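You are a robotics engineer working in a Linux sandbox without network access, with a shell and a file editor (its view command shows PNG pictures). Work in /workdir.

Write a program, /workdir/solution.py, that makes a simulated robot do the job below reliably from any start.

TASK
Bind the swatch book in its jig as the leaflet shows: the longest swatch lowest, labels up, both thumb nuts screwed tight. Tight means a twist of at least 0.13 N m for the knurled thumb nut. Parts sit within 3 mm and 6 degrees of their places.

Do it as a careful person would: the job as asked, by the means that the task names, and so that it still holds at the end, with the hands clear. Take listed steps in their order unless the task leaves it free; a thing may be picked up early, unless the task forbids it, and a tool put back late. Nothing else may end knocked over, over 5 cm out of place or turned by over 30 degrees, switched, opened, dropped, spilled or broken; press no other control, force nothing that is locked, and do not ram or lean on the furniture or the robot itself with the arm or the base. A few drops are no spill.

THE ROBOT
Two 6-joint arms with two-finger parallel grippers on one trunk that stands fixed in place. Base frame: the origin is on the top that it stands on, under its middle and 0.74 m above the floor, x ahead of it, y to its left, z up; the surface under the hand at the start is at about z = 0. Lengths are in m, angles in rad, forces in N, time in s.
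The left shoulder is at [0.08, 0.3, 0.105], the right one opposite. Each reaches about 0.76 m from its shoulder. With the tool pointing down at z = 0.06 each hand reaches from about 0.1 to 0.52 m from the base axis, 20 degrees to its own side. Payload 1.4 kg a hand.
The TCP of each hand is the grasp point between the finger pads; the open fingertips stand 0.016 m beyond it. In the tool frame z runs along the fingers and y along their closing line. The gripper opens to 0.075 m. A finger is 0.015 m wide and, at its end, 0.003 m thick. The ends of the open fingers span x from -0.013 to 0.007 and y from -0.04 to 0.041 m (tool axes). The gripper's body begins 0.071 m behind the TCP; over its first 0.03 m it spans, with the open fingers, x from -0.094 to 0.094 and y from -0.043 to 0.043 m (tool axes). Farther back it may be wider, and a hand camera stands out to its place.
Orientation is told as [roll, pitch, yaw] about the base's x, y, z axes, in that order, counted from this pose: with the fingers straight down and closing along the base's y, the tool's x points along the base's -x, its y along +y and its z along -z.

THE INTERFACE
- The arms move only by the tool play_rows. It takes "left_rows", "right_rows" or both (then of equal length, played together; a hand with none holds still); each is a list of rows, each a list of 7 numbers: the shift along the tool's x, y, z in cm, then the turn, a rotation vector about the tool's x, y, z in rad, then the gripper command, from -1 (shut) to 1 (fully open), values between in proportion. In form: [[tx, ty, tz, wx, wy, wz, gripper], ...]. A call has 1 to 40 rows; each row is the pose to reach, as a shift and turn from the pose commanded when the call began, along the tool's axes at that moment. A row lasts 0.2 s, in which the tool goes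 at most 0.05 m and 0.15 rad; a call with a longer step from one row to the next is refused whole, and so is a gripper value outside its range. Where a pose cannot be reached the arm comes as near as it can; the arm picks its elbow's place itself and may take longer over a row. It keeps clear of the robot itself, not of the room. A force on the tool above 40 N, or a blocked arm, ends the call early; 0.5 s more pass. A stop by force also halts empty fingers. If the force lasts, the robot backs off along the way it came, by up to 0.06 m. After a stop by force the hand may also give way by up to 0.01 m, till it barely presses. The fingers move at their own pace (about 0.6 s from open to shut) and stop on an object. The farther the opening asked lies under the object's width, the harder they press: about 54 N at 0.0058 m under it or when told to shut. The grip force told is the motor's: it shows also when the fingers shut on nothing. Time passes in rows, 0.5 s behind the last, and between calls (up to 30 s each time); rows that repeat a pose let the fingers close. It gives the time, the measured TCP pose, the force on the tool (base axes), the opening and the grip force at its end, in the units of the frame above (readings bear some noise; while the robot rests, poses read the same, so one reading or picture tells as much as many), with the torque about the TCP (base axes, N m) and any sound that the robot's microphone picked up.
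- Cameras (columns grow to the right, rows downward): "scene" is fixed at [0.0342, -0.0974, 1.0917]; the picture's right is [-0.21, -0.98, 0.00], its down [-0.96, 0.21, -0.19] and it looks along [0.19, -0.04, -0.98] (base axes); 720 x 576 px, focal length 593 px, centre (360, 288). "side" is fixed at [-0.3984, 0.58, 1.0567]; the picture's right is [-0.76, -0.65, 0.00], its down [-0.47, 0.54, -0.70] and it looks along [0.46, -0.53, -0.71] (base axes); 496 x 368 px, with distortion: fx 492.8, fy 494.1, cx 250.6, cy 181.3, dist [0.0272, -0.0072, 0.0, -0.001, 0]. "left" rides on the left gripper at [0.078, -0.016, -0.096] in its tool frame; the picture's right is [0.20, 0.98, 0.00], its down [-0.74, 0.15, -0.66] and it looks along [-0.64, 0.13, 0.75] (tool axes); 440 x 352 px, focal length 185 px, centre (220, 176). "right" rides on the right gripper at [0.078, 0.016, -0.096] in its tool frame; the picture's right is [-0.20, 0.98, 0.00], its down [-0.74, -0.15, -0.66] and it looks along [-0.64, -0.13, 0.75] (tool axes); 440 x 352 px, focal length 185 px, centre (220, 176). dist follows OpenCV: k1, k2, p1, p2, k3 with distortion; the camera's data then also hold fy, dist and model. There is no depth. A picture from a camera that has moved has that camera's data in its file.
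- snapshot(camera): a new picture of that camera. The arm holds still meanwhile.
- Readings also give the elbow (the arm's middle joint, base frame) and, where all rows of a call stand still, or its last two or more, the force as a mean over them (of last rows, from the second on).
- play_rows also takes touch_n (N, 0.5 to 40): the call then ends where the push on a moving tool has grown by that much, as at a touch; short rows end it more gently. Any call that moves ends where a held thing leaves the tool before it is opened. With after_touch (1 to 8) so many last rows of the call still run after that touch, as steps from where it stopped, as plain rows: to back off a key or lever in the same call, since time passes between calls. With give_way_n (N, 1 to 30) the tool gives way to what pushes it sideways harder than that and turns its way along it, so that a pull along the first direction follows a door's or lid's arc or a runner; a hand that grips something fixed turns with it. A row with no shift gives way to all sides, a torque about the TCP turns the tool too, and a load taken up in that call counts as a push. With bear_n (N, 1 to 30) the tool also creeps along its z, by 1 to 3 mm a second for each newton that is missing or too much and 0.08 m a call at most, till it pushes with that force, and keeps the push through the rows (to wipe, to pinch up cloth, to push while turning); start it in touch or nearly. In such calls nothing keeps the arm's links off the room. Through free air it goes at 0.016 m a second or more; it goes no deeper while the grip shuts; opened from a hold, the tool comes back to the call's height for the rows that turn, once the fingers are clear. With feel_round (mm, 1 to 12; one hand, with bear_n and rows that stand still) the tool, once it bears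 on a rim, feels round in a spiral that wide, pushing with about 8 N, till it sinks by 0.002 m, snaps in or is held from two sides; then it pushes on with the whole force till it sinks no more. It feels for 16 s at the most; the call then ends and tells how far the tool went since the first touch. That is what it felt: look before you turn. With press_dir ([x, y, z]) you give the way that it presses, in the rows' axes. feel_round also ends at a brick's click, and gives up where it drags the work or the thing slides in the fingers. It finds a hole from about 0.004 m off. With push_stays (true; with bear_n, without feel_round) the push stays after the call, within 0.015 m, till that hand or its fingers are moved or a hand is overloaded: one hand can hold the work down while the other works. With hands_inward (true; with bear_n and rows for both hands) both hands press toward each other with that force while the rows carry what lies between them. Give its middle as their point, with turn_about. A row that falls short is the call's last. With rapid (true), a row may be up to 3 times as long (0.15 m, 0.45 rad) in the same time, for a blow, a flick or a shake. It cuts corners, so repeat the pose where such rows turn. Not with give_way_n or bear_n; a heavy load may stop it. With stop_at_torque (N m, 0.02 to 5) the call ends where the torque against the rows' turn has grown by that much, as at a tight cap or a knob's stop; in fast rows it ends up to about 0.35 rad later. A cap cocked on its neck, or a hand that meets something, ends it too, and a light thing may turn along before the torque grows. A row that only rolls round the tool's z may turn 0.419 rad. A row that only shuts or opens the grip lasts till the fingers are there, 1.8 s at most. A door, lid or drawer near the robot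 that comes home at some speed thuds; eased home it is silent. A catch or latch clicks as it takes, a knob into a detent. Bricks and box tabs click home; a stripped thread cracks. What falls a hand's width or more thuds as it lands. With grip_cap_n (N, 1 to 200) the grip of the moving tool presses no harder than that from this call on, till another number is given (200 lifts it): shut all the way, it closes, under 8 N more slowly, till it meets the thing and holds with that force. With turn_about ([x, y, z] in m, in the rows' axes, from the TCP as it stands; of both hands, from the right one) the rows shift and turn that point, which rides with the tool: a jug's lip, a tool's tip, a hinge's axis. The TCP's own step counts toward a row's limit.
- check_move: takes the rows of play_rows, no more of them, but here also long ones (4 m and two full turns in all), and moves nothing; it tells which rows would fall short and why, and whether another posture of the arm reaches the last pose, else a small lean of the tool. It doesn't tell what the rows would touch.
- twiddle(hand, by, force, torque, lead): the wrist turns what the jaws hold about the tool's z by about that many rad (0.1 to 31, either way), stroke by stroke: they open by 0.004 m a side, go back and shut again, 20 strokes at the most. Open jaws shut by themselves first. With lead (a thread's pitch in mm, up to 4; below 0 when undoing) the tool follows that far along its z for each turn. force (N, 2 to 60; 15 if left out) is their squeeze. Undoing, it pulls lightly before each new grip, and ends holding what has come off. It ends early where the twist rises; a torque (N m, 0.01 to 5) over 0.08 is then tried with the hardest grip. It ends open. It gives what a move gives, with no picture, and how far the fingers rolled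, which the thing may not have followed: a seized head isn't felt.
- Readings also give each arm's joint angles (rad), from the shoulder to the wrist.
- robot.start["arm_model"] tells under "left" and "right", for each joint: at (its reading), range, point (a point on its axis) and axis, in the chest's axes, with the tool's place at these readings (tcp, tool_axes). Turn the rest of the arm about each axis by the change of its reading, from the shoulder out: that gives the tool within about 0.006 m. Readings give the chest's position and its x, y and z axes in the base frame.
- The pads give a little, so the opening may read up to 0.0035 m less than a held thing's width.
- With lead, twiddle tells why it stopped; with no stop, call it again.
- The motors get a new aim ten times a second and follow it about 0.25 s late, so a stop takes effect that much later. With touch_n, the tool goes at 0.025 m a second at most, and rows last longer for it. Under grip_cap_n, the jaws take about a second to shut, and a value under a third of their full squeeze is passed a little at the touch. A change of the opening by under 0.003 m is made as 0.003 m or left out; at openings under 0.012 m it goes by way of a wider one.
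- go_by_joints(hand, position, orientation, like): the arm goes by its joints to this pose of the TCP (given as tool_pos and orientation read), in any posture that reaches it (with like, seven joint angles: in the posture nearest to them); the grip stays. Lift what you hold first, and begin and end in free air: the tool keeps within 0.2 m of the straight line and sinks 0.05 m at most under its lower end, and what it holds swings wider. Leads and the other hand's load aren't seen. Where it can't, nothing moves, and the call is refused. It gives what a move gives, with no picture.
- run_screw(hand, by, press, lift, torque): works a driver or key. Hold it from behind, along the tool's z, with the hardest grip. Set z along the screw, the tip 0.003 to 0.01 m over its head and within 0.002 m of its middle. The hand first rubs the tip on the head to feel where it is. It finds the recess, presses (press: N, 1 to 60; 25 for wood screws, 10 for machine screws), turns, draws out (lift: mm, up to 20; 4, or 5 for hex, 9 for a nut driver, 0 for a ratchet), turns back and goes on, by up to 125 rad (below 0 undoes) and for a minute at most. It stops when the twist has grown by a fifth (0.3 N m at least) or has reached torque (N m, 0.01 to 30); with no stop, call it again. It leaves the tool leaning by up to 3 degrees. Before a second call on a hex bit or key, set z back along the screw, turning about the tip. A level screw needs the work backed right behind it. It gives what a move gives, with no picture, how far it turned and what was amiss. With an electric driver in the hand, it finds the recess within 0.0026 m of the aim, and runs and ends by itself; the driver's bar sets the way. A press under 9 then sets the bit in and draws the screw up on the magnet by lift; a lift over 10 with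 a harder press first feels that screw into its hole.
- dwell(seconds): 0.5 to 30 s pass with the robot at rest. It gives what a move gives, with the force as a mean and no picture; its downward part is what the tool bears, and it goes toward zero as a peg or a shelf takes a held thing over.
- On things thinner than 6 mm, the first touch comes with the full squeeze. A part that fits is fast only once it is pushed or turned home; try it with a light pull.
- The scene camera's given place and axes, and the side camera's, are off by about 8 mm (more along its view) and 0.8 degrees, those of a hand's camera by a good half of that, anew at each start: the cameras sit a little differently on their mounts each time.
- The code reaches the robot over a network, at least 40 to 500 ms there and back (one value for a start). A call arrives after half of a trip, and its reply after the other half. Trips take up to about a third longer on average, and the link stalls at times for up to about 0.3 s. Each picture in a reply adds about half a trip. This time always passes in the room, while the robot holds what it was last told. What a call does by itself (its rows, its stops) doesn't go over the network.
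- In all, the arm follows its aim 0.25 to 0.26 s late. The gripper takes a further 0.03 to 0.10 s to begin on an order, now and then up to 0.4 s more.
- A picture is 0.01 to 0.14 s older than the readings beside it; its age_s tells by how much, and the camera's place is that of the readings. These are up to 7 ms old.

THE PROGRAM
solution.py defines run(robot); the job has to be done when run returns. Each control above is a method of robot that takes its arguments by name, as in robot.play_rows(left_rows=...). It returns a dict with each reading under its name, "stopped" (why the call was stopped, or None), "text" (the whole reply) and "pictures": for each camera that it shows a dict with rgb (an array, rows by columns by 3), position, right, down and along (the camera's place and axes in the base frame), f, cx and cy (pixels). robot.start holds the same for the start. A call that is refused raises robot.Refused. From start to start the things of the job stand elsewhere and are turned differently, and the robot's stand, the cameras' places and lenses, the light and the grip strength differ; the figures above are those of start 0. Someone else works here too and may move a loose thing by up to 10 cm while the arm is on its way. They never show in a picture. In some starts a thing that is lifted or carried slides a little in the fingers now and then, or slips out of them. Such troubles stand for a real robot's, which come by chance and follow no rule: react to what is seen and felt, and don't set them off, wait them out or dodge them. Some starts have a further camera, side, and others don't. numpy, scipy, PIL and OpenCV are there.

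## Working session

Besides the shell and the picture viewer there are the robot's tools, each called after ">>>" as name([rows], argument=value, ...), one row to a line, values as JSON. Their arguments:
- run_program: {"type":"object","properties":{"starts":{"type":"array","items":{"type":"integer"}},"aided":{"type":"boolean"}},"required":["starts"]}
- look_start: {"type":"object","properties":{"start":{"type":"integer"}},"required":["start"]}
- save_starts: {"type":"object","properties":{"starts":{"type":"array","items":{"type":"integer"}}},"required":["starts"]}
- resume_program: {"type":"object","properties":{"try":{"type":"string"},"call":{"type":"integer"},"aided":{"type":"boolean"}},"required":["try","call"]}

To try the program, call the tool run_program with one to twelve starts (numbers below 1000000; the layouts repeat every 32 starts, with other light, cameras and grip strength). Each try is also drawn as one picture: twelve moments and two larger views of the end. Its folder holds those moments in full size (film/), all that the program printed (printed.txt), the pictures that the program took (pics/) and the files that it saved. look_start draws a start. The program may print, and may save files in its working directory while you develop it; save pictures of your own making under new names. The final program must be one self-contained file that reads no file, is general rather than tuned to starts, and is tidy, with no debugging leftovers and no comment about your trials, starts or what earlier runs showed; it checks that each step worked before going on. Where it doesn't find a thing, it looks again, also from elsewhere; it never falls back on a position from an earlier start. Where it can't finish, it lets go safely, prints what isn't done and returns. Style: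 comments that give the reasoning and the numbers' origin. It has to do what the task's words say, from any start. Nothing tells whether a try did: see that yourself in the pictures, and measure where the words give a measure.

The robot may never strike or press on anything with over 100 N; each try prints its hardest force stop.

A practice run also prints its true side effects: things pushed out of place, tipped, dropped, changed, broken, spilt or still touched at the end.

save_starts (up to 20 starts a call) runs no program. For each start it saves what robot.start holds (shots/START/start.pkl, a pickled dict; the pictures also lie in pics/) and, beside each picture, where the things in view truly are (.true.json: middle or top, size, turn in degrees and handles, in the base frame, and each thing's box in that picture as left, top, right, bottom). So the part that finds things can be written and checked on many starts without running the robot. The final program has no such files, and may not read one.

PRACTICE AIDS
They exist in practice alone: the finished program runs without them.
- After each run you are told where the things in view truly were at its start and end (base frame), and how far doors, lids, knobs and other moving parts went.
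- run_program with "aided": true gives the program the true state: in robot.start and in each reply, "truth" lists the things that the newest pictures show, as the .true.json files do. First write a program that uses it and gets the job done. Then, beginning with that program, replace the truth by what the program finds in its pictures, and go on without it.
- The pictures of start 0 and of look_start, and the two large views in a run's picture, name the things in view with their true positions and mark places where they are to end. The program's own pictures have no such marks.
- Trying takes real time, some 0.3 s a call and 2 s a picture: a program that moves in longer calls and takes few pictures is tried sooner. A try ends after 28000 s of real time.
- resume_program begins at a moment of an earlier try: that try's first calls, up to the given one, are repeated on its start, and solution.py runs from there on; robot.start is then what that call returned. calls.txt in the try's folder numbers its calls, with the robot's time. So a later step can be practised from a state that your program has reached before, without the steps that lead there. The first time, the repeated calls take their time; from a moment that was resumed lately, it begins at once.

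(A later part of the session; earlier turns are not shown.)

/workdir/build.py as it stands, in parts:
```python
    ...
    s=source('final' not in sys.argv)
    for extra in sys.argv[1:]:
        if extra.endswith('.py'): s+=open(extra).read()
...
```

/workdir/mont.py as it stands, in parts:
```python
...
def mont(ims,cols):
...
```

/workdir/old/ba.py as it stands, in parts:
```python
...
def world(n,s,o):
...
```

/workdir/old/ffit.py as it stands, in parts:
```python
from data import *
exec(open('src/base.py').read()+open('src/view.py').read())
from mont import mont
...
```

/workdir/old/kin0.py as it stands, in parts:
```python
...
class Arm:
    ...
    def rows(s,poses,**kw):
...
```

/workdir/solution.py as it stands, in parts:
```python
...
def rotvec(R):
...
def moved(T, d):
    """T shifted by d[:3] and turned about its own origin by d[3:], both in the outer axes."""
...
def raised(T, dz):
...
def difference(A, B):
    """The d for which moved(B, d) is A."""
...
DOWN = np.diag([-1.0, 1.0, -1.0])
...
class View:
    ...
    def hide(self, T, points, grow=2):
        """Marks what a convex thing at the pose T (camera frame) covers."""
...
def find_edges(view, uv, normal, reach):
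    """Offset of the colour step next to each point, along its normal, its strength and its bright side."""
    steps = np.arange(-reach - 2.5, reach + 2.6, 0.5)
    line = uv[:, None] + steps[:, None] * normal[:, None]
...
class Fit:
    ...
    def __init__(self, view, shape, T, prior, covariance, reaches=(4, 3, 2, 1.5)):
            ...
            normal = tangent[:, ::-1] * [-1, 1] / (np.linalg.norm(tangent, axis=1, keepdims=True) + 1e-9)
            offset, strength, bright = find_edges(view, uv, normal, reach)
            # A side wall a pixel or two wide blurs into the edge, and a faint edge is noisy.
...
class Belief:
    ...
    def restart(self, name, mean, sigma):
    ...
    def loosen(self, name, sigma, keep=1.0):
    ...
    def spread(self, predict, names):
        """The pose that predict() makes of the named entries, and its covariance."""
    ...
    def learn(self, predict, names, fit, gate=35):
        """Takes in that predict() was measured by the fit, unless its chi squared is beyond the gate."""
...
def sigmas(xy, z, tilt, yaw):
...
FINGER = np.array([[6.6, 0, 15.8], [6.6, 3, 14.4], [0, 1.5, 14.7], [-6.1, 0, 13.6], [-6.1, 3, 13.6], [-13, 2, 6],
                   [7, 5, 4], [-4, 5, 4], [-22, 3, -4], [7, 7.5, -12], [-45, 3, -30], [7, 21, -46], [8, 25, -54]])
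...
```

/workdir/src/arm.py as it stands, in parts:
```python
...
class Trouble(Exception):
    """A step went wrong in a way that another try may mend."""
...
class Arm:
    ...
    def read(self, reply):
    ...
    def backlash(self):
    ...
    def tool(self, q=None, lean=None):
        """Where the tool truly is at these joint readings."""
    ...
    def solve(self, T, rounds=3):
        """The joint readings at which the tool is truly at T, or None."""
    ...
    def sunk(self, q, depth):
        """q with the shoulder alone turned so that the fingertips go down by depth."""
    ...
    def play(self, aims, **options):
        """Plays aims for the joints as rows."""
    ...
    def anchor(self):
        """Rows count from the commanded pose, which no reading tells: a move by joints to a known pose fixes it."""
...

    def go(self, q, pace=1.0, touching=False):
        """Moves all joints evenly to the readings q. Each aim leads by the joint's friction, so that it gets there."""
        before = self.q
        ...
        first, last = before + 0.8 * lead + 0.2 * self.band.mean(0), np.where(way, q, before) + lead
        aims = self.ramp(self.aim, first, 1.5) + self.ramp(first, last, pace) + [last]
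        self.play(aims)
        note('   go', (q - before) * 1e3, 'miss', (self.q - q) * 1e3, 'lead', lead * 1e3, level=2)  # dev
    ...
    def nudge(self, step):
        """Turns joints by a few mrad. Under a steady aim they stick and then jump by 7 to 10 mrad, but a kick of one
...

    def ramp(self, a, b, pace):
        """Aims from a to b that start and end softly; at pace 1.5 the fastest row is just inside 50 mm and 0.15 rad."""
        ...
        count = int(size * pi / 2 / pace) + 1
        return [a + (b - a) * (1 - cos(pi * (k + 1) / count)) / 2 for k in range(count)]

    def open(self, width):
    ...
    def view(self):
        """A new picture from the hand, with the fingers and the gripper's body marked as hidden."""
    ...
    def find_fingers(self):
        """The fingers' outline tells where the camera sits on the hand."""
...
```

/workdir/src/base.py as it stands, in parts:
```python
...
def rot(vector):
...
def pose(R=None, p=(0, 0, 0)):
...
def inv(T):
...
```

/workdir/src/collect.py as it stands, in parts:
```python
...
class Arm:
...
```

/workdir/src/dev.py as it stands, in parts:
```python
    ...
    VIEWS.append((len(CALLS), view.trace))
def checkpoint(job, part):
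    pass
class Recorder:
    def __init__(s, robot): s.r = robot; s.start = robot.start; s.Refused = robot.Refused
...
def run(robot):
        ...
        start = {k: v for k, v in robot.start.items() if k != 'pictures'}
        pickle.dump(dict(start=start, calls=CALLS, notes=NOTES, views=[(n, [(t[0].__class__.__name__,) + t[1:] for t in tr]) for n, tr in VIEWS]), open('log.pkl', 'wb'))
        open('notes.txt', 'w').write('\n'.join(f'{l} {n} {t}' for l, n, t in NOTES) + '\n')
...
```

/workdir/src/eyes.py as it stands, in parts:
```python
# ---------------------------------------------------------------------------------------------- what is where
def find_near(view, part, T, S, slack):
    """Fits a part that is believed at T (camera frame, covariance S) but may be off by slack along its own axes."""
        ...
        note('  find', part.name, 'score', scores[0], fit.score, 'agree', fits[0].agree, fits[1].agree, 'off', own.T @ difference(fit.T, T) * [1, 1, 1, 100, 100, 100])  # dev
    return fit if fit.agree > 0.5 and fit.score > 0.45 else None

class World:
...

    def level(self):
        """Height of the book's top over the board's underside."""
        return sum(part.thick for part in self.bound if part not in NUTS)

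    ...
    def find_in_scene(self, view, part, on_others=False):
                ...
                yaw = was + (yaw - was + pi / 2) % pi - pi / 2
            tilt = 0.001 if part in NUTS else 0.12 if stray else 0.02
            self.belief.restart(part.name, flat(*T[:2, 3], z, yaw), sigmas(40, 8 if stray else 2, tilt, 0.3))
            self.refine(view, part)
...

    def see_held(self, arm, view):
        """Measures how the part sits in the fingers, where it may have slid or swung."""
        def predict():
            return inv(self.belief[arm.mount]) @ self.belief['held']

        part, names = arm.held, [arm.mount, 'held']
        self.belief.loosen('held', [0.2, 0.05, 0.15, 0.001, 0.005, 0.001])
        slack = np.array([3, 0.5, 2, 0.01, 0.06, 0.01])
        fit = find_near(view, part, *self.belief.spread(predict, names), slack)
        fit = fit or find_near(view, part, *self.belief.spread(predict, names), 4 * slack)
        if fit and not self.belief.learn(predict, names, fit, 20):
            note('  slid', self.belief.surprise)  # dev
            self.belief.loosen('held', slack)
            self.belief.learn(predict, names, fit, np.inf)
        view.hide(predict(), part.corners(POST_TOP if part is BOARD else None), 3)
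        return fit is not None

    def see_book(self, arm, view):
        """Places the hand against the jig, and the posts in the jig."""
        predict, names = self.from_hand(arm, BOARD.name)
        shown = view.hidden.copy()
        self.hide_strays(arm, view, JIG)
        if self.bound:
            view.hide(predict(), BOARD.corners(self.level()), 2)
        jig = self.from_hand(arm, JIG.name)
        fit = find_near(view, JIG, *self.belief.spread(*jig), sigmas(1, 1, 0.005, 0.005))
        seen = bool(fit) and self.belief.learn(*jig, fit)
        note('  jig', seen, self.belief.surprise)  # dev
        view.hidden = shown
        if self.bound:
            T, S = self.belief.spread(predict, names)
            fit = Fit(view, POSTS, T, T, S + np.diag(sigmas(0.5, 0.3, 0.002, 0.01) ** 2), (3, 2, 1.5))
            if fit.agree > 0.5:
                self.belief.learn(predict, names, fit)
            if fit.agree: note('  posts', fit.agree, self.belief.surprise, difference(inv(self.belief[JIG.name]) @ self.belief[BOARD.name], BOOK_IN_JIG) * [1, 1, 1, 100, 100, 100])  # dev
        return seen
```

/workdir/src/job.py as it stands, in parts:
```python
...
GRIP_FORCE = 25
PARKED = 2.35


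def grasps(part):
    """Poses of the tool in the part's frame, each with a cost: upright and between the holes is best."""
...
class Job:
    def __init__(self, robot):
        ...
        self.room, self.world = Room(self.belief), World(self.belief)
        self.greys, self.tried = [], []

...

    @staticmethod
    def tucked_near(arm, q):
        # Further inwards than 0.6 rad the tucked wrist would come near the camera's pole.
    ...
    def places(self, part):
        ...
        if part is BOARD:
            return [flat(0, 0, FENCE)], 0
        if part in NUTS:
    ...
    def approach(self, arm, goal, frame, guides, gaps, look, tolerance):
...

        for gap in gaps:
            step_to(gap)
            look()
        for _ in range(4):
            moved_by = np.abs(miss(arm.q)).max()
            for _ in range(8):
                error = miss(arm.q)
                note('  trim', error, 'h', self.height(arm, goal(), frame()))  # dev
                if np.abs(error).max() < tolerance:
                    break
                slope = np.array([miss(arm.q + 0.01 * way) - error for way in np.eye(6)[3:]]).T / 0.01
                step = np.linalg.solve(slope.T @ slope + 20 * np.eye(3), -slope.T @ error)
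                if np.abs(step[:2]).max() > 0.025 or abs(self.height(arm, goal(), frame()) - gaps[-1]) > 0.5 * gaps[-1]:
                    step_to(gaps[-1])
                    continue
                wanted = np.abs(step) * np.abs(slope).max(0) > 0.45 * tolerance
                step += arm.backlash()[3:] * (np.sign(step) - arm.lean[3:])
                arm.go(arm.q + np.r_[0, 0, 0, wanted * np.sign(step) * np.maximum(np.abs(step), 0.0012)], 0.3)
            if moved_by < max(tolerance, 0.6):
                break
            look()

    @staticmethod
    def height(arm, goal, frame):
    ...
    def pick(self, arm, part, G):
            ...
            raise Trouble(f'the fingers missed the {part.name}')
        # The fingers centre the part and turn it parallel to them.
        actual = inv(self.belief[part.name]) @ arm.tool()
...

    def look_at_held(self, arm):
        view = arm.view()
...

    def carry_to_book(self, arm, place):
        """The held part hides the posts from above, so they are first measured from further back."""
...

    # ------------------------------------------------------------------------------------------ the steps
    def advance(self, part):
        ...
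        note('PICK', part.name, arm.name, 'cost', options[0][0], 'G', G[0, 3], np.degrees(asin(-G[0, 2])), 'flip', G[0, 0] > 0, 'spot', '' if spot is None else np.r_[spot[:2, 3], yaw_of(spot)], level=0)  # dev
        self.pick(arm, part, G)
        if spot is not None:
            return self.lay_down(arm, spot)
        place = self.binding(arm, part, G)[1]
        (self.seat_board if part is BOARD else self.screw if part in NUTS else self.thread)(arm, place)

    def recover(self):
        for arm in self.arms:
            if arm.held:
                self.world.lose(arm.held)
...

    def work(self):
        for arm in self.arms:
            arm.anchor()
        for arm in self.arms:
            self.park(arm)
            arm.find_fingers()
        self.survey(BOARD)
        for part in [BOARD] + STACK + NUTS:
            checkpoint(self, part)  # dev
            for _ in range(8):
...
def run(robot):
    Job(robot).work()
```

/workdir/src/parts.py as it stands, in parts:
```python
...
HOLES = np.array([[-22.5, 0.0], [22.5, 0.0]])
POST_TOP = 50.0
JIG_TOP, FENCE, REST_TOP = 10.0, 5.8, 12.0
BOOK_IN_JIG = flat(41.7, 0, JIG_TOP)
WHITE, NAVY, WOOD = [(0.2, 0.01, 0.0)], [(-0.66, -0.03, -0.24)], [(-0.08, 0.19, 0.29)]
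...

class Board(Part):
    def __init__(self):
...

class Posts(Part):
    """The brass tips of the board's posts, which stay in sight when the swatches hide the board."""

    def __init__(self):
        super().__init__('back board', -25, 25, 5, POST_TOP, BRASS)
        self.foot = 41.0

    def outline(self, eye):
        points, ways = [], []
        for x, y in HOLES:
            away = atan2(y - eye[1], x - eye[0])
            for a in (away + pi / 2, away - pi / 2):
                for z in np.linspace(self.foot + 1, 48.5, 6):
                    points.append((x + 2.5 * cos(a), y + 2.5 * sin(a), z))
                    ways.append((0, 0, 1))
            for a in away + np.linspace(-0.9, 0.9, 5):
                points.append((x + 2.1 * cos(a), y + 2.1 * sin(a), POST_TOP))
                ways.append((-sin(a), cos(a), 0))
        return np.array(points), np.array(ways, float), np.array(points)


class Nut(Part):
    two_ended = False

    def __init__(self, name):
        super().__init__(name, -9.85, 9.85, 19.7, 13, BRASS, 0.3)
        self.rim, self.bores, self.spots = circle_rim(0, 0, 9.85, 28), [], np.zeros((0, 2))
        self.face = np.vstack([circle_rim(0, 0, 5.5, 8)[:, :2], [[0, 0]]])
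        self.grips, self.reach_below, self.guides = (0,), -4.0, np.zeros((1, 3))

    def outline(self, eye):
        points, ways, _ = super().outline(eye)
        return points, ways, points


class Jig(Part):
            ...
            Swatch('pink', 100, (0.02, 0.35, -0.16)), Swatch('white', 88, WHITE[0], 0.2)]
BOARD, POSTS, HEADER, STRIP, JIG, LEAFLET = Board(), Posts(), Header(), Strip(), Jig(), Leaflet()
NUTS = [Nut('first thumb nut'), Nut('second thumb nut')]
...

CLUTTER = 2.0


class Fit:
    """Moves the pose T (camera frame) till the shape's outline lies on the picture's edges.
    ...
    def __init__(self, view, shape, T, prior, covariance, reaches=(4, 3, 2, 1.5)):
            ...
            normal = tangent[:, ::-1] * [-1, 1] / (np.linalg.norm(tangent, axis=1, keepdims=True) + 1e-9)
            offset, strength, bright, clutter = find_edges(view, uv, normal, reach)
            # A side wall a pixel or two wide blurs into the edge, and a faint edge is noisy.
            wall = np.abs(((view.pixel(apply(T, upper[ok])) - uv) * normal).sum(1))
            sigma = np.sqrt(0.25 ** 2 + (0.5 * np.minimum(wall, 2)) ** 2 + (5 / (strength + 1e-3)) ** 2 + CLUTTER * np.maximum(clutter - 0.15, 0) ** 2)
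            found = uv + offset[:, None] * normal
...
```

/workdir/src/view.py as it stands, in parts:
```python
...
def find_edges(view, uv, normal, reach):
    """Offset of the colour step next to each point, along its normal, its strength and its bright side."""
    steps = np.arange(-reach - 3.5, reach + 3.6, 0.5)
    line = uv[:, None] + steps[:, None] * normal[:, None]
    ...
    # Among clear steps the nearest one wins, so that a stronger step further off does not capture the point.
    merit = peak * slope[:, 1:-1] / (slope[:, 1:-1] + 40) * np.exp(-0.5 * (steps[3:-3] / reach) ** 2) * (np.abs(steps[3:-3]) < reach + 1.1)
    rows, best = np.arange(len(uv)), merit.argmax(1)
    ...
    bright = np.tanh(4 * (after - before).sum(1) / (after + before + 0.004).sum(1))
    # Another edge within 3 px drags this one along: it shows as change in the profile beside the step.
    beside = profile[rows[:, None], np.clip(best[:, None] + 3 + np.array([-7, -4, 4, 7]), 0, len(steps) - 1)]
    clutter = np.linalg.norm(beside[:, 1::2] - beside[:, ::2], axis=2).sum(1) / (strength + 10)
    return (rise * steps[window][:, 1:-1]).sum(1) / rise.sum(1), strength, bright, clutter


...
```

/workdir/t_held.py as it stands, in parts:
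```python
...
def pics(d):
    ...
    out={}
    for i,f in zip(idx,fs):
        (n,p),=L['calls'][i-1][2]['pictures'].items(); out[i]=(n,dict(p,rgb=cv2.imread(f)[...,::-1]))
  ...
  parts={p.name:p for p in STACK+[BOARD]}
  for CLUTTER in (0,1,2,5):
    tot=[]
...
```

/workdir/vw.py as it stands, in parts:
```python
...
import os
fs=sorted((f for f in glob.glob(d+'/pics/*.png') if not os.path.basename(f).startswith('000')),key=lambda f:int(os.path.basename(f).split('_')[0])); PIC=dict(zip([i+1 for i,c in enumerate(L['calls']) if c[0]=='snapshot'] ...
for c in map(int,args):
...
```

```bash
cd /workdir && python - <<'E'
from sub import sub
sub('src/view.py', """    # Another edge within 3 px drags this one along: it shows as change in the profile beside the step.
    beside = profile[rows[:, None], np.clip(best[:, None] + 3 + np.array([-7, -4, 4, 7]), 0, len(steps) - 1)]
    clutter = np.linalg.norm(beside[:, 1::2] - beside[:, ::2], axis=2).sum(1) / (strength + 10)
    return (rise * steps[window][:, 1:-1]).sum(1) / rise.sum(1), strength, bright, clutter
""","""    return (rise * steps[window][:, 1:-1]).sum(1) / rise.sum(1), strength, bright
""")
sub('src/view.py', "steps = np.arange(-reach - 3.5, reach + 3.6, 0.5)","steps = np.arange(-reach - 2.5, reach + 2.6, 0.5)")
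sub('src/view.py', " * (np.abs(steps[3:-3]) < reach + 1.1)","")
sub('src/parts.py', "offset, strength, bright, clutter = find_edges(view, uv, normal, reach)","offset, strength, bright = find_edges(view, uv, normal, reach)")
sub('src/parts.py', " + CLUTTER * np.maximum(clutter - 0.15, 0) ** 2)",")")
sub('src/parts.py', "CLUTTER = 2.0\n\n\nclass Fit:","class Fit:")
sub('t_held.py',"(0,1,2,5)","(0,)")
E
cat > t_post.py <<'E'
from t_held import *
from mont import mont
ims=[]
for s,cs in ((33,(18,20,27,41)),(36,(18,20,48,65)),(59,(18,20,27,29))):
    L,P=pics(f'runs/012_start{s}'); V=dict(L['views'])
    for c in cs:
        if c not in P: print(s,c,list(P)[:12]); continue
        n,p=P[c]; v=View(p,[]); tr=max([t for t in V[c] if t[0]=='Board'],key=lambda t:t[2].mean())
        K=np.array([[v.focal[0],0,v.centre[0]],[0,v.focal[1],v.centre[1]],[0,0,1]])
        ok,rv,tv=cv2.solvePnP(tr[5].astype(float),tr[1].astype(float),K,None,flags=cv2.SOLVEPNP_SQPNP); T=pose(rot(rv.ravel()),tv.ravel())
        uv=v.pixel(apply(T,POSTS.outline(inv(T)[:3,3])[0])); m=v.pixel(apply(T,[0,0,40])).astype(int); z=7
        x0,y0=m[0]-22,m[1]-58; im=cv2.resize(np.ascontiguousarray(p['rgb'][y0:y0+100,x0:x0+44,::-1]),None,fx=z,fy=z,interpolation=cv2.INTER_CUBIC)
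        for u in uv: cv2.circle(im,(int((u[0]-x0+.5)*z),int((u[1]-y0+.5)*z)),1,(0,255,0),-1)
        ims.append(im)
cv2.imwrite('v/a.png',mont(ims,6))
E
python t_post.py
```

```text
59 27 [6, 10, 11, 16, 18, 20, 26, 28, 30, 33, 38, 43]
59 29 [6, 10, 11, 16, 18, 20, 26, 28, 30, 33, 38, 43]
```

View /workdir/v/a.png

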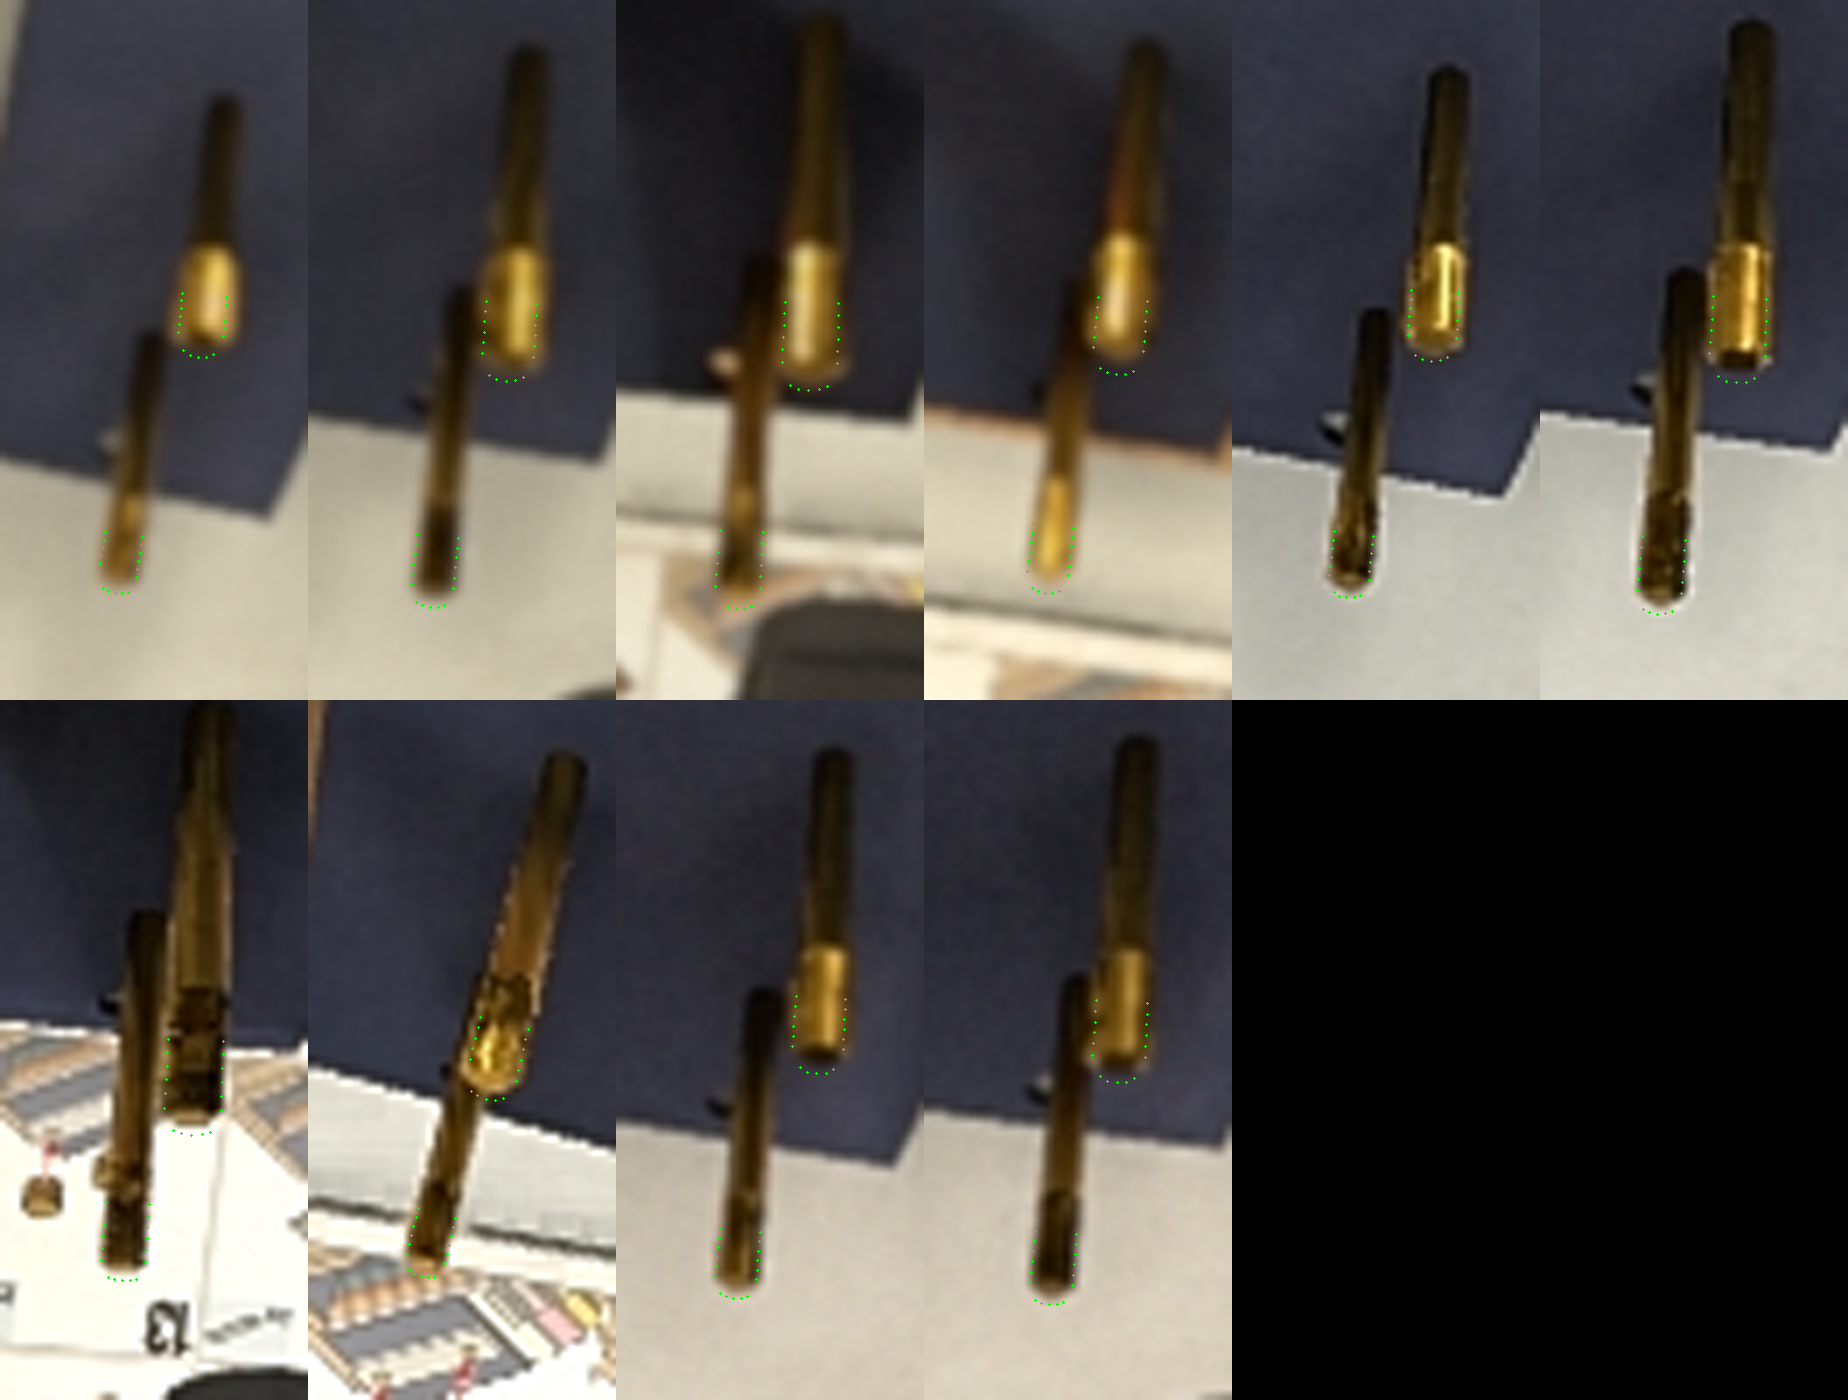

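```bash
cd /workdir && cat > t_post.py <<'E'
from t_held import *
from mont import mont
ims=[]
for s,cs in ((33,(20,27,35)),(36,(20,40,48,50)),(59,(20,26,28))):
    L,P=pics(f'runs/012_start{s}'); V=dict(L['views'])
    for c in cs:
        n,p=P[c]; v=View(p,[]); tr=max([t for t in V[c] if t[0]=='Board'],key=lambda t:t[2].mean())
        K=np.array([[v.focal[0],0,v.centre[0]],[0,v.focal[1],v.centre[1]],[0,0,1]])
        ok,rv,tv=cv2.solvePnP(tr[5].astype(float),tr[1].astype(float),K,None,flags=cv2.SOLVEPNP_SQPNP); T=pose(rot(rv.ravel()),tv.ravel())
        eye=inv(T)[:3,3]
        for hx in (-22.5,22.5):
            # rectified: plane through the post's axis, square to the horizontal line of sight
            a=atan2(-eye[1],hx-eye[0]); u=np.array([-sin(a),cos(a),0]); k=14
            zz,ww=np.mgrid[55:-2:-1/k,-6:6:1/k]
            X=np.array([hx,0,0])+ww[...,None]*u+zz[...,None]*np.array([0,0,1.])
            uv=v.pixel(apply(T,X)).astype(np.float32)
            im=cv2.remap(np.ascontiguousarray(p['rgb'][...,::-1]),uv,None,cv2.INTER_CUBIC); im=(255*(im/255)**.7).astype(np.uint8)
            cot=(eye[2]-50)/hypot(hx-eye[0],eye[1]); cot0=(eye[2]-3.6)/hypot(hx-eye[0],eye[1])
            for z,r,ct,col in ((50,2.5,cot,(0,255,0)),(3.6,2,cot0,(0,255,0)),(40,2.5,cot*1.15,(255,255,0))):
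                for b in np.arange(16)*pi/8: cv2.circle(im,(int((6+r*cos(b))*k),int((55-z-r*sin(b)*ct)*k)),1,col,-1)
            ims.append(im)
cv2.imwrite('v/a.png',mont(ims,10))
E
python t_post.py
```

```text
(no output)
```

View /workdir/v/a.png

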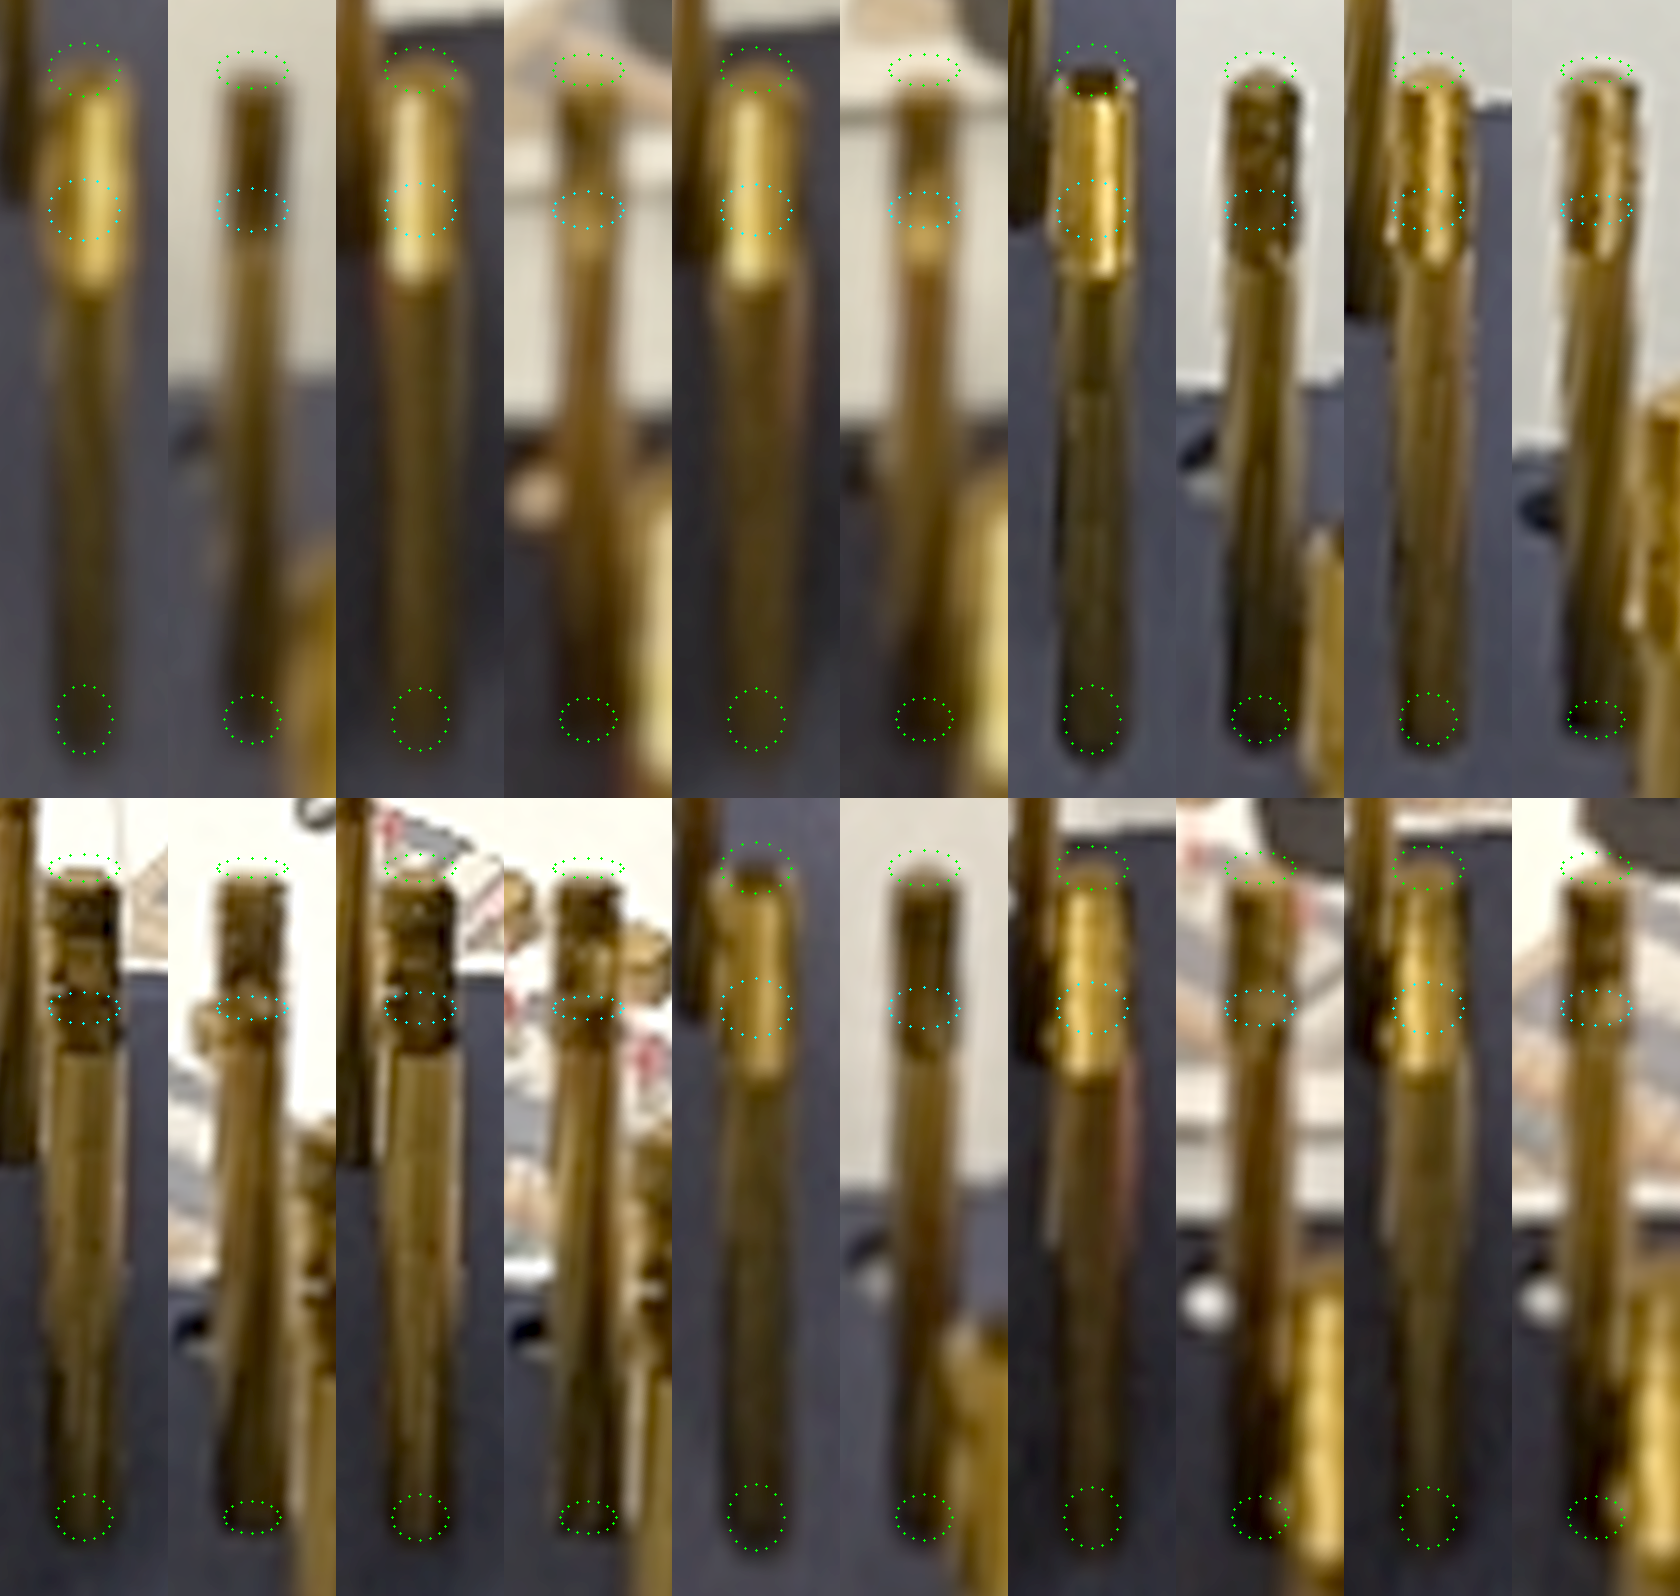

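```bash
cd /workdir && python - <<'E'
from sub import sub
sub('src/parts.py','POST_TOP = 50.0','POST_TOP = 49.6')
sub('src/parts.py',"JIG_TOP, FENCE, REST_TOP = 10.0, 5.8, 12.0\nBOOK_IN_JIG = flat(41.7, 0, JIG_TOP)","JIG_TOP, FENCE, PIN_TOP, REST_TOP = 10.0, 5.8, 10.0, 12.0\nBOOK_IN_JIG = flat(41.5, 0, JIG_TOP)")
s=open('src/parts.py').read()
a=s.index('class Board(Part)'); b=s.index('class Nut(Part)')
s=s[:a]+'''class Posts(Part):
    """The board's brass posts, whose tips stay in sight when the swatches hide the board."""

    def __init__(self, foot):
        super().__init__('back board', -25, 25, 5, POST_TOP, BRASS)
        self.foot = foot

    def outline(self, eye):
        points, ways = [], []
        for x, y in HOLES:
            away = atan2(y - eye[1], x - eye[0])
            for a in (away + pi / 2, away - pi / 2):
                for z in np.linspace(self.foot + 3, POST_TOP - 1.5, 6):
                    points.append((x + 2.5 * cos(a), y + 2.5 * sin(a), z))
                    ways.append((0, 0, 1))
            for a in away + np.linspace(-0.7, 0.7, 4):
                points.append((x + 1.9 * cos(a), y + 1.9 * sin(a), POST_TOP))
                ways.append((-sin(a), cos(a), 0))
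        return np.array(points), np.array(ways, float), np.array(points)


class Board(Part):
    def __init__(self):
        super().__init__('back board', -142.5, 59.5, 60, 3.6, NAVY)
        self.spots = np.array([[49.5, 0.0]])
        self.bores = [circle_rim(*self.spots[0], 4.0, 16)]
        self.marks = [(at_height(HOLES, 46), BRASS)]
        self.grips, self.reach_below = (-40, -20, -60, -5, -78), 1.2
        self.guides = at_height(grid((-130, 49.5), (0,)), 0)

    def outline(self, eye):
        return [np.vstack(both) for both in zip(super().outline(eye), Posts(self.thick).outline(eye))]


'''+s[b:]
s=s.replace("Board(), Posts(), Header()","Board(), Posts(0), Header()")
open('src/parts.py','w').write(s)
E
python t_held.py v
```

```text
33 back board [[ 0.35 -0.14 -0.2 ]
 [-0.21  0.05  0.16]]
33 black swatch [[-0.12 -0.    0.12]
 [ 0.17 -0.17 -0.01]]
33 blue swatch [[-0.21  0.25 -0.07  0.04]
 [ 0.31 -0.37  0.34 -0.27]]
36 back board [[-0.04  0.03  0.04 -0.03]
 [-0.04 -0.03  0.03  0.05]]
36 black swatch [[ 0.02 -0.11  0.09]
 [ 0.01  0.1  -0.11]]
59 back board [[-0.02 -0.11  0.13]
 [ 0.01 -0.04  0.03]]
clutter 0 20 std [0.14 0.1  0.17] max [0.35 0.28 0.37]
```

```bash
cd /workdir && python - <<'E'
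from sub import sub
# --- arm: bowed paths, refusals
sub('src/arm.py', '''    def go(self, q, pace=1.0, touching=False):
        """Moves all joints evenly to the readings q. Each aim leads by the joint's friction, so that it gets there."""''',
'''    def go(self, q, pace=1.0, touching=False, middle=None):
        """Moves all joints evenly to the readings q, or in a bow through the readings middle.

        Each aim leads by the joint's friction, so that the joint gets there."""''')
sub('src/arm.py', "aims = self.ramp(self.aim, first, 1.5) + self.ramp(first, last, pace) + [last]\n        self.play(aims)",
 "bow = 0 if middle is None else middle - (before + q) / 2\n        self.play(self.ramp(self.aim, first, 1.5) + self.ramp(first, last, pace, bow) + [last])")
sub('src/arm.py', "def ramp(self, a, b, pace):", "def ramp(self, a, b, pace, bow=0):")
sub('src/arm.py', "        return [a + (b - a) * (1 - cos(pi * (k + 1) / count)) / 2 for k in range(count)]",
 "        shares = (1 - np.cos(pi * np.arange(1, count + 1) / count)) / 2\n        return [a + (b - a) * share + 4 * bow * share * (1 - share) for share in shares]")
# --- parts: hulls
sub('src/parts.py', '''    def outline(self, eye):
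        """Edge points, their''', '''    def hulls(self):
        return [self.corners()]

    def outline(self, eye):
        """Edge points, their''')
sub('src/parts.py', '''    def outline(self, eye):
        return [np.vstack(both)''', '''    def hulls(self):
        return [self.corners()] + [np.array([(x + dx, y + dy, z) for dx, dy in grid((-3, 3), (-3, 3)) for z in (0, POST_TOP)])
                                   for x, y in HOLES]

    def outline(self, eye):
        return [np.vstack(both)''')
# --- eyes
sub('src/eyes.py', "def find_near(view, part, T, S, slack):", "def find_near(view, part, T, S, slack, least=0.45):")
sub('src/eyes.py', "fit.score > 0.45 else", "fit.score > least else")
sub('src/eyes.py', """            tilt = 0.001 if part in NUTS else 0.12 if stray else 0.02
            self.belief.restart(part.name, flat(*T[:2, 3], z, yaw), sigmas(40, 8 if stray else 2, tilt, 0.3))""",
"""            tilt = 0.12 if stray and part not in NUTS else 0.003
            self.belief.restart(part.name, flat(*T[:2, 3], z, yaw), sigmas(40, 8 if stray else 0.3, tilt, 0.3))""")
s=open('src/eyes.py').read()
a=s.index('    def see_held(')
s=s[:a]+'''    def see_held(self, arm, view):
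        """Measures how the part sits in the fingers, where it may have slid or swung."""
        def predict():
            return inv(self.belief[arm.mount]) @ self.belief['held']

        part, names = arm.held, [arm.mount, 'held']
        self.belief.loosen('held', [0.12, 0.03, 0.08, 0.0005, 0.003, 0.0005])
        slack = np.array([3, 0.3, 2, 0.006, 0.06, 0.006])
        fit = find_near(view, part, *self.belief.spread(predict, names), slack)
        fit = fit or find_near(view, part, *self.belief.spread(predict, names), 4 * slack)
        if fit and not self.belief.learn(predict, names, fit, 16):
            note('  slid', self.belief.surprise)  # dev
            self.belief.loosen('held', slack)
            self.belief.learn(predict, names, fit, np.inf)
        note('  held', self.belief['held'][:3, 3], rotvec(self.belief['held'][:3, :3] @ DOWN) * 100, self.belief.surprise)  # dev
        for hull in part.hulls():
            view.hide(predict(), hull, 3)
        return fit is not None

    def see_book(self, arm, view):
        """Places the hand against the jig, and the posts in the jig."""
        predict, names = self.from_hand(arm, BOARD.name)
        shown = view.hidden.copy()
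        self.hide_strays(arm, view, JIG)
        if self.bound:
            for hull in BOARD.hulls():
                view.hide(predict(), hull, 2)
            for count, part in enumerate(self.bound[1:len(STACK) + 1], 1):
                view.hide(predict() @ flat(0, 0, self.level(count)), part.corners(), 3)
        jig = self.from_hand(arm, JIG.name)
        # A held part leaves too little of the jig in sight for a search, but its long sides still place the hand.
        fit = find_near(view, JIG, *self.belief.spread(*jig), sigmas(1, 1, 0.005, 0.005), 0 if arm.held else 0.45)
        seen = bool(fit) and self.belief.learn(*jig, fit)
        note('  jig', seen, self.belief.surprise)  # dev
        view.hidden = shown
        if self.bound and not arm.held:
            T, S = self.belief.spread(predict, names)
            shape = Posts(self.level()) if self.bound[1:] else BOARD
            fit = Fit(view, shape, T, T, S + np.diag(sigmas(0.5, 0.3, 0.002, 0.01) ** 2), (3, 2, 1.5))
            if fit.agree > 0.5:
                self.belief.learn(predict, names, fit)
            if fit.agree: note('  posts', fit.agree, self.belief.surprise, difference(inv(self.belief[JIG.name]) @ self.belief[BOARD.name], BOOK_IN_JIG) * [1, 1, 1, 100, 100, 100])  # dev
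        return seen
'''
s=s.replace('''    def level(self):
        """Height of the book's top over the board's underside."""
        return sum(part.thick for part in self.bound if part not in NUTS)''','''    def level(self, count=None):
        """Height of the book's top, or of its first parts, over the board's underside."""
        return sum(part.thick for part in self.bound[:count] if part not in NUTS)''')
open('src/eyes.py','w').write(s)

# --- job
s=open('src/job.py').read()
s=s.replace("self.greys, self.tried = [], []","self.greys, self.tried, self.rehearsed = [], [], (None, None)")
s=s.replace("return [flat(0, 0, FENCE)], 0","# The domed pin begins to guide the board a little above the fences.\n            return [flat(0, 0, FENCE + 1.2)], 0")
a=s.index("        for gap in gaps:\n            step_to(gap)"); b=s.index("    @staticmethod\n    def height(")
s=s[:a]+'''        for gap in gaps:
            step_to(gap)
            look()
        for _ in range(3):
            moved_by = np.abs(miss(arm.q)).max()
            for _ in range(10):
                error = miss(arm.q)
                note('  trim', error, 'h', self.height(arm, goal(), frame()))  # dev
                if np.abs(error).max() < tolerance:
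                    break
                slope = np.array([miss(arm.q + 0.01 * way) - error for way in np.eye(6)[3:]]).T / 0.01
                step = np.linalg.solve(slope.T @ slope + 20 * np.eye(3), -slope.T @ error)
                if np.abs(step[:2]).max() > 0.025 or abs(self.height(arm, goal(), frame()) - gaps[-1]) > 0.5 * gaps[-1]:
                    step_to(gaps[-1])
                    continue
                wanted = np.abs(step) * np.abs(slope).max(0) > 0.45 * tolerance
                step += arm.backlash()[3:] * (np.sign(step) - arm.lean[3:])
                arm.nudge(np.r_[0, 0, 0, wanted * np.clip(step, -0.016, 0.016)])
            if moved_by < max(tolerance, 1.2):
                break
            look()

'''+s[b:]
a=s.index("        # The fingers centre the part and turn it parallel"); b=s.index("    def look_at_held(")
s=s[:a]+'''        # The fingers centre the part and turn it square to them, but they leave its tilt as it is.
        held = inv(arm.tool()) @ self.belief[part.name]
        turn = rotvec(held[:3, :3] @ G[:3, :3])
        held = pose(rot(turn - held[:3, 2] * (held[:3, 2] @ turn)) @ G[:3, :3].T, held[:3, 3] * [1, 0, 1])
        self.belief.restart('held', held, np.array([0.8, 0.4, 0.8, 0.008, 0.02, 0.001 if part in NUTS else 0.01]))
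        arm.held = part
        self.world.lying.remove(part)
        self.look_at_held(arm)

'''+s[b:]
a=s.index("    def carry_to_book("); b=s.index("    # ------------------------------------------------------------------------------------------ the steps")
s=s[:a]+'''    def look_at_book(self, arm, T):
        """A held part hides the posts. So the empty hand measures them from the pose in which it will bring the part."""
        q = arm.sunk(self.reach(arm, self.book() @ T), -8)
        arm.go(q, 0.6)
        view = arm.view()
        self.rehearsed = arm, T
        return view

    def rehearse(self, arm, T):
        if self.rehearsed[0] is arm and np.abs(difference(T, self.rehearsed[1]) / sigmas(8, 8, 0.05, 0.1)).max() < 1:
            return
        self.travel(arm, self.reach(arm, self.book() @ T))
        arm.open(75)
        self.world.see_book(arm, arm.view())
        self.world.see_book(arm, self.look_at_book(arm, T))

    def straight(self, arm, T, pace):
        """Moves the tool along a straight line."""
        now = arm.tool()
        arm.go(self.reach(arm, T), pace, True, self.reach(arm, moved(now, difference(T, now) / 2)))

    def lower(self, arm, place, end):
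        """Straight down to the height end; tells how far it fell short."""
        held = self.belief['held']
        self.straight(arm, self.book() @ raised(place, end - place[2, 3]) @ inv(held), 0.4)
        note('  lower', end, difference(inv(self.book()) @ arm.tool() @ held, raised(place, end - place[2, 3])) * [1, 1, 1, 100, 100, 100])  # dev
        return self.height(arm, self.book(), held) - end

    def tips_below(self):
        return max(-apply(inv(self.belief['held']), FINGER)[:, 2].min(), 0)

    def enter(self, arm, place, gap):
        """Gets the held part over the posts' tips, or the board into the jig. Where it lands on top, it tries beside."""
        def depth():
            return -apply(inv(self.book() @ place) @ arm.tool() @ self.belief['held'], arm.held.guides)[:, 2].max()

        self.travel(arm, self.reach(arm, self.book() @ place @ inv(self.belief['held'])))
        for x, y in PECKS:
            self.over_book(arm, flat(x, y, 0) @ place, (gap,), 0.35)
            for push in (6, 9):
                self.sink(arm, self.book() @ place, self.belief['held'], push)
                if depth() > 3.5:
                    break
            note('  enter', x, y, 'depth', depth(), 'at', difference(inv(self.book()) @ arm.tool() @ self.belief['held'], place) * [1, 1, 1, 100, 100, 100], 'F', arm.reply[arm.name + '_ft_force'])  # dev
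            self.look_at_held(arm)
            if depth() > 3:
                return
            note('MISS', arm.held.name, x, y, depth(), level=0)  # dev
            self.sink(arm, self.book() @ place, self.belief['held'], -gap)
        raise Trouble(f'the {arm.held.name} does not go in')

    def put_in(self, arm, place):
        part, level = arm.held, self.world.level()
        self.enter(arm, place, 8 if part is BOARD else 5)
        short = self.lower(arm, place, level + self.tips_below() + 1)
        T = place @ inv(self.belief['held'])
        self.let_go(arm)
        self.straight(arm, raised(arm.tool(), 12), 0.5)
        view = self.look_at_book(arm, T)
        predict, names = self.world.from_hand(arm, BOARD.name if self.world.bound else JIG.name)
        T, S = self.belief.spread(predict, names)
        T = T @ (flat(0, 0, level) if self.world.bound else BOOK_IN_JIG)
        fit = find_near(view, part, T, S, sigmas(1.5, 2, 0.03, 0.03))
        off = difference(inv(T) @ fit.T, np.eye(4)) if fit else np.full(6, 99)
        note('PUT', part.name, 'short', short, 'off', off * [1, 1, 1, 100, 100, 100], level=0)  # dev
        if part is BOARD:
            self.belief.restart(BOARD.name, self.book(), sigmas(0.7, 0.1, 0.001, 0.005))
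        self.belief.loosen(BOARD.name, sigmas(0.35, 0, 0, 0.002))
        self.world.bound.append(part)
        self.world.see_book(arm, view)

    def screw(self, arm, place):
        raise KeyboardInterrupt

'''+s[b:]
s=s.replace("""        self.pick(arm, part, G)
        if spot is not None:
            return self.lay_down(arm, spot)
        place = self.binding(arm, part, G)[1]
        (self.seat_board if part is BOARD else self.screw if part in NUTS else self.thread)(arm, place)
""","""        if spot is not None:
            self.pick(arm, part, G)
            return self.lay_down(arm, spot)
        place = self.binding(arm, part, G)[1]
        self.rehearse(arm, place @ G)
        self.pick(arm, part, G)
        (self.screw if part in NUTS else self.put_in)(arm, place)
""")
s=s.replace("""    def work(self):
        for arm in self.arms:
            arm.anchor()
        for arm in self.arms:
            self.park(arm)
            arm.find_fingers()
        self.survey(BOARD)
        for part in [BOARD] + STACK + NUTS:
""","""    def prepare(self):
        for arm in self.arms:
            arm.anchor()
        for arm in self.arms:
            self.park(arm)
            arm.find_fingers()
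        self.survey(BOARD)

    def work(self):
        for part in ([BOARD] + STACK + NUTS)[len(self.world.bound):]:
""")
s=s.replace("    Job(robot).work()","    job = Job(robot)\n    job.prepare()\n    job.work()")
s=s.replace("PARKED = 2.35\n","PARKED = 2.35\n# Holes and jig leave 1.1 mm of play, so tries 1.4 mm apart miss no place. Lengthwise the camera errs most.\nPECKS = [(0, 0), (1.4, 0), (-1.4, 0), (0.7, 1.2), (-0.7, -1.2), (-0.7, 1.2), (0.7, -1.2), (2.7, 0), (-2.7, 0)]\n")
s=s.replace("raise KeyboardInterrupt","raise SystemError('nut')")
open('src/job.py','w').write(s)

s=open('src/dev.py').read()
s=s.replace("""def checkpoint(job, part):
    pass
""","""ALL = [BOARD] + STACK + NUTS
def pack(x, job):
    if isinstance(x, Part): return ('#part', ALL.index(x))
    if isinstance(x, Arm): return ('#arm', job.arms.index(x))
    if isinstance(x, (list, tuple)): return type(x)(pack(v, job) for v in x)
    if isinstance(x, dict): return {k: pack(v, job) for k, v in x.items() if k not in ('robot', 'belief', 'room', 'world', 'arms', 'pictures', 'truth')}
    return x
def unpack(x, job):
    if isinstance(x, tuple) and len(x) == 2 and isinstance(x[0], str) and x[0][0] == '#': return (ALL if x[0] == '#part' else job.arms)[x[1]]
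    if isinstance(x, (list, tuple)): return type(x)(unpack(v, job) for v in x)
    if isinstance(x, dict): return {k: unpack(v, job) for k, v in x.items()}
    return x
BASE = [0]
def checkpoint(job, part):
    STATES[ALL.index(part) if isinstance(part, Part) else part] = (BASE[0] + len(CALLS), pickle.dumps([pack(o.__dict__, job) for o in (job, job.belief, job.world, *job.arms)]))
def restore(robot, blob):
    state = pickle.loads(blob); robot.start = state[3]['reply']; job = Job(robot)
    for o, d in zip((job, job.belief, job.world, *job.arms), state): o.__dict__.update(unpack(d, job))
    return job
""")
s=s.replace("calls=CALLS,","calls=CALLS, states=STATES,")
open('src/dev.py','w').write(s)

s=open('build.py').read()
s=s.replace("    for extra in","""    if 'resume' in sys.argv:
        import pickle,zlib,base64
        k=sys.argv.index('resume'); key=sys.argv[k+2]
        call,blob=pickle.load(open(f'runs/{sys.argv[k+1]}/log.pkl','rb'))['states'][int(key) if key.isdigit() else key]
        s+=f"import zlib, base64\\nBLOB = zlib.decompress(base64.b64decode({base64.b64encode(zlib.compress(blob))!r}))\\nBASE[0] = {call}\\ndef real_run(robot):\\n    restore(robot, BLOB).work()\\n"
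        print('resume at call',call)
    for extra in""")
open('build.py','w').write(s)
for f in ('vw.py',): sub(f,"PIC=dict(zip([i+1 for i,c in enumerate(L['calls']) if c[0]=='snapshot'],fs))","PIC=dict(zip([i+1 for i,c in enumerate(L['calls']) if c[0]=='snapshot'][::-1],fs[::-1]))")
sub('t_held.py',"zip(idx,fs)","zip(idx[::-1],fs[::-1])")
E
python build.py && python -m pyflakes solution.py 2>&1 | head
```

```text
1643 lines
python3.13: No module named pyflakes
```

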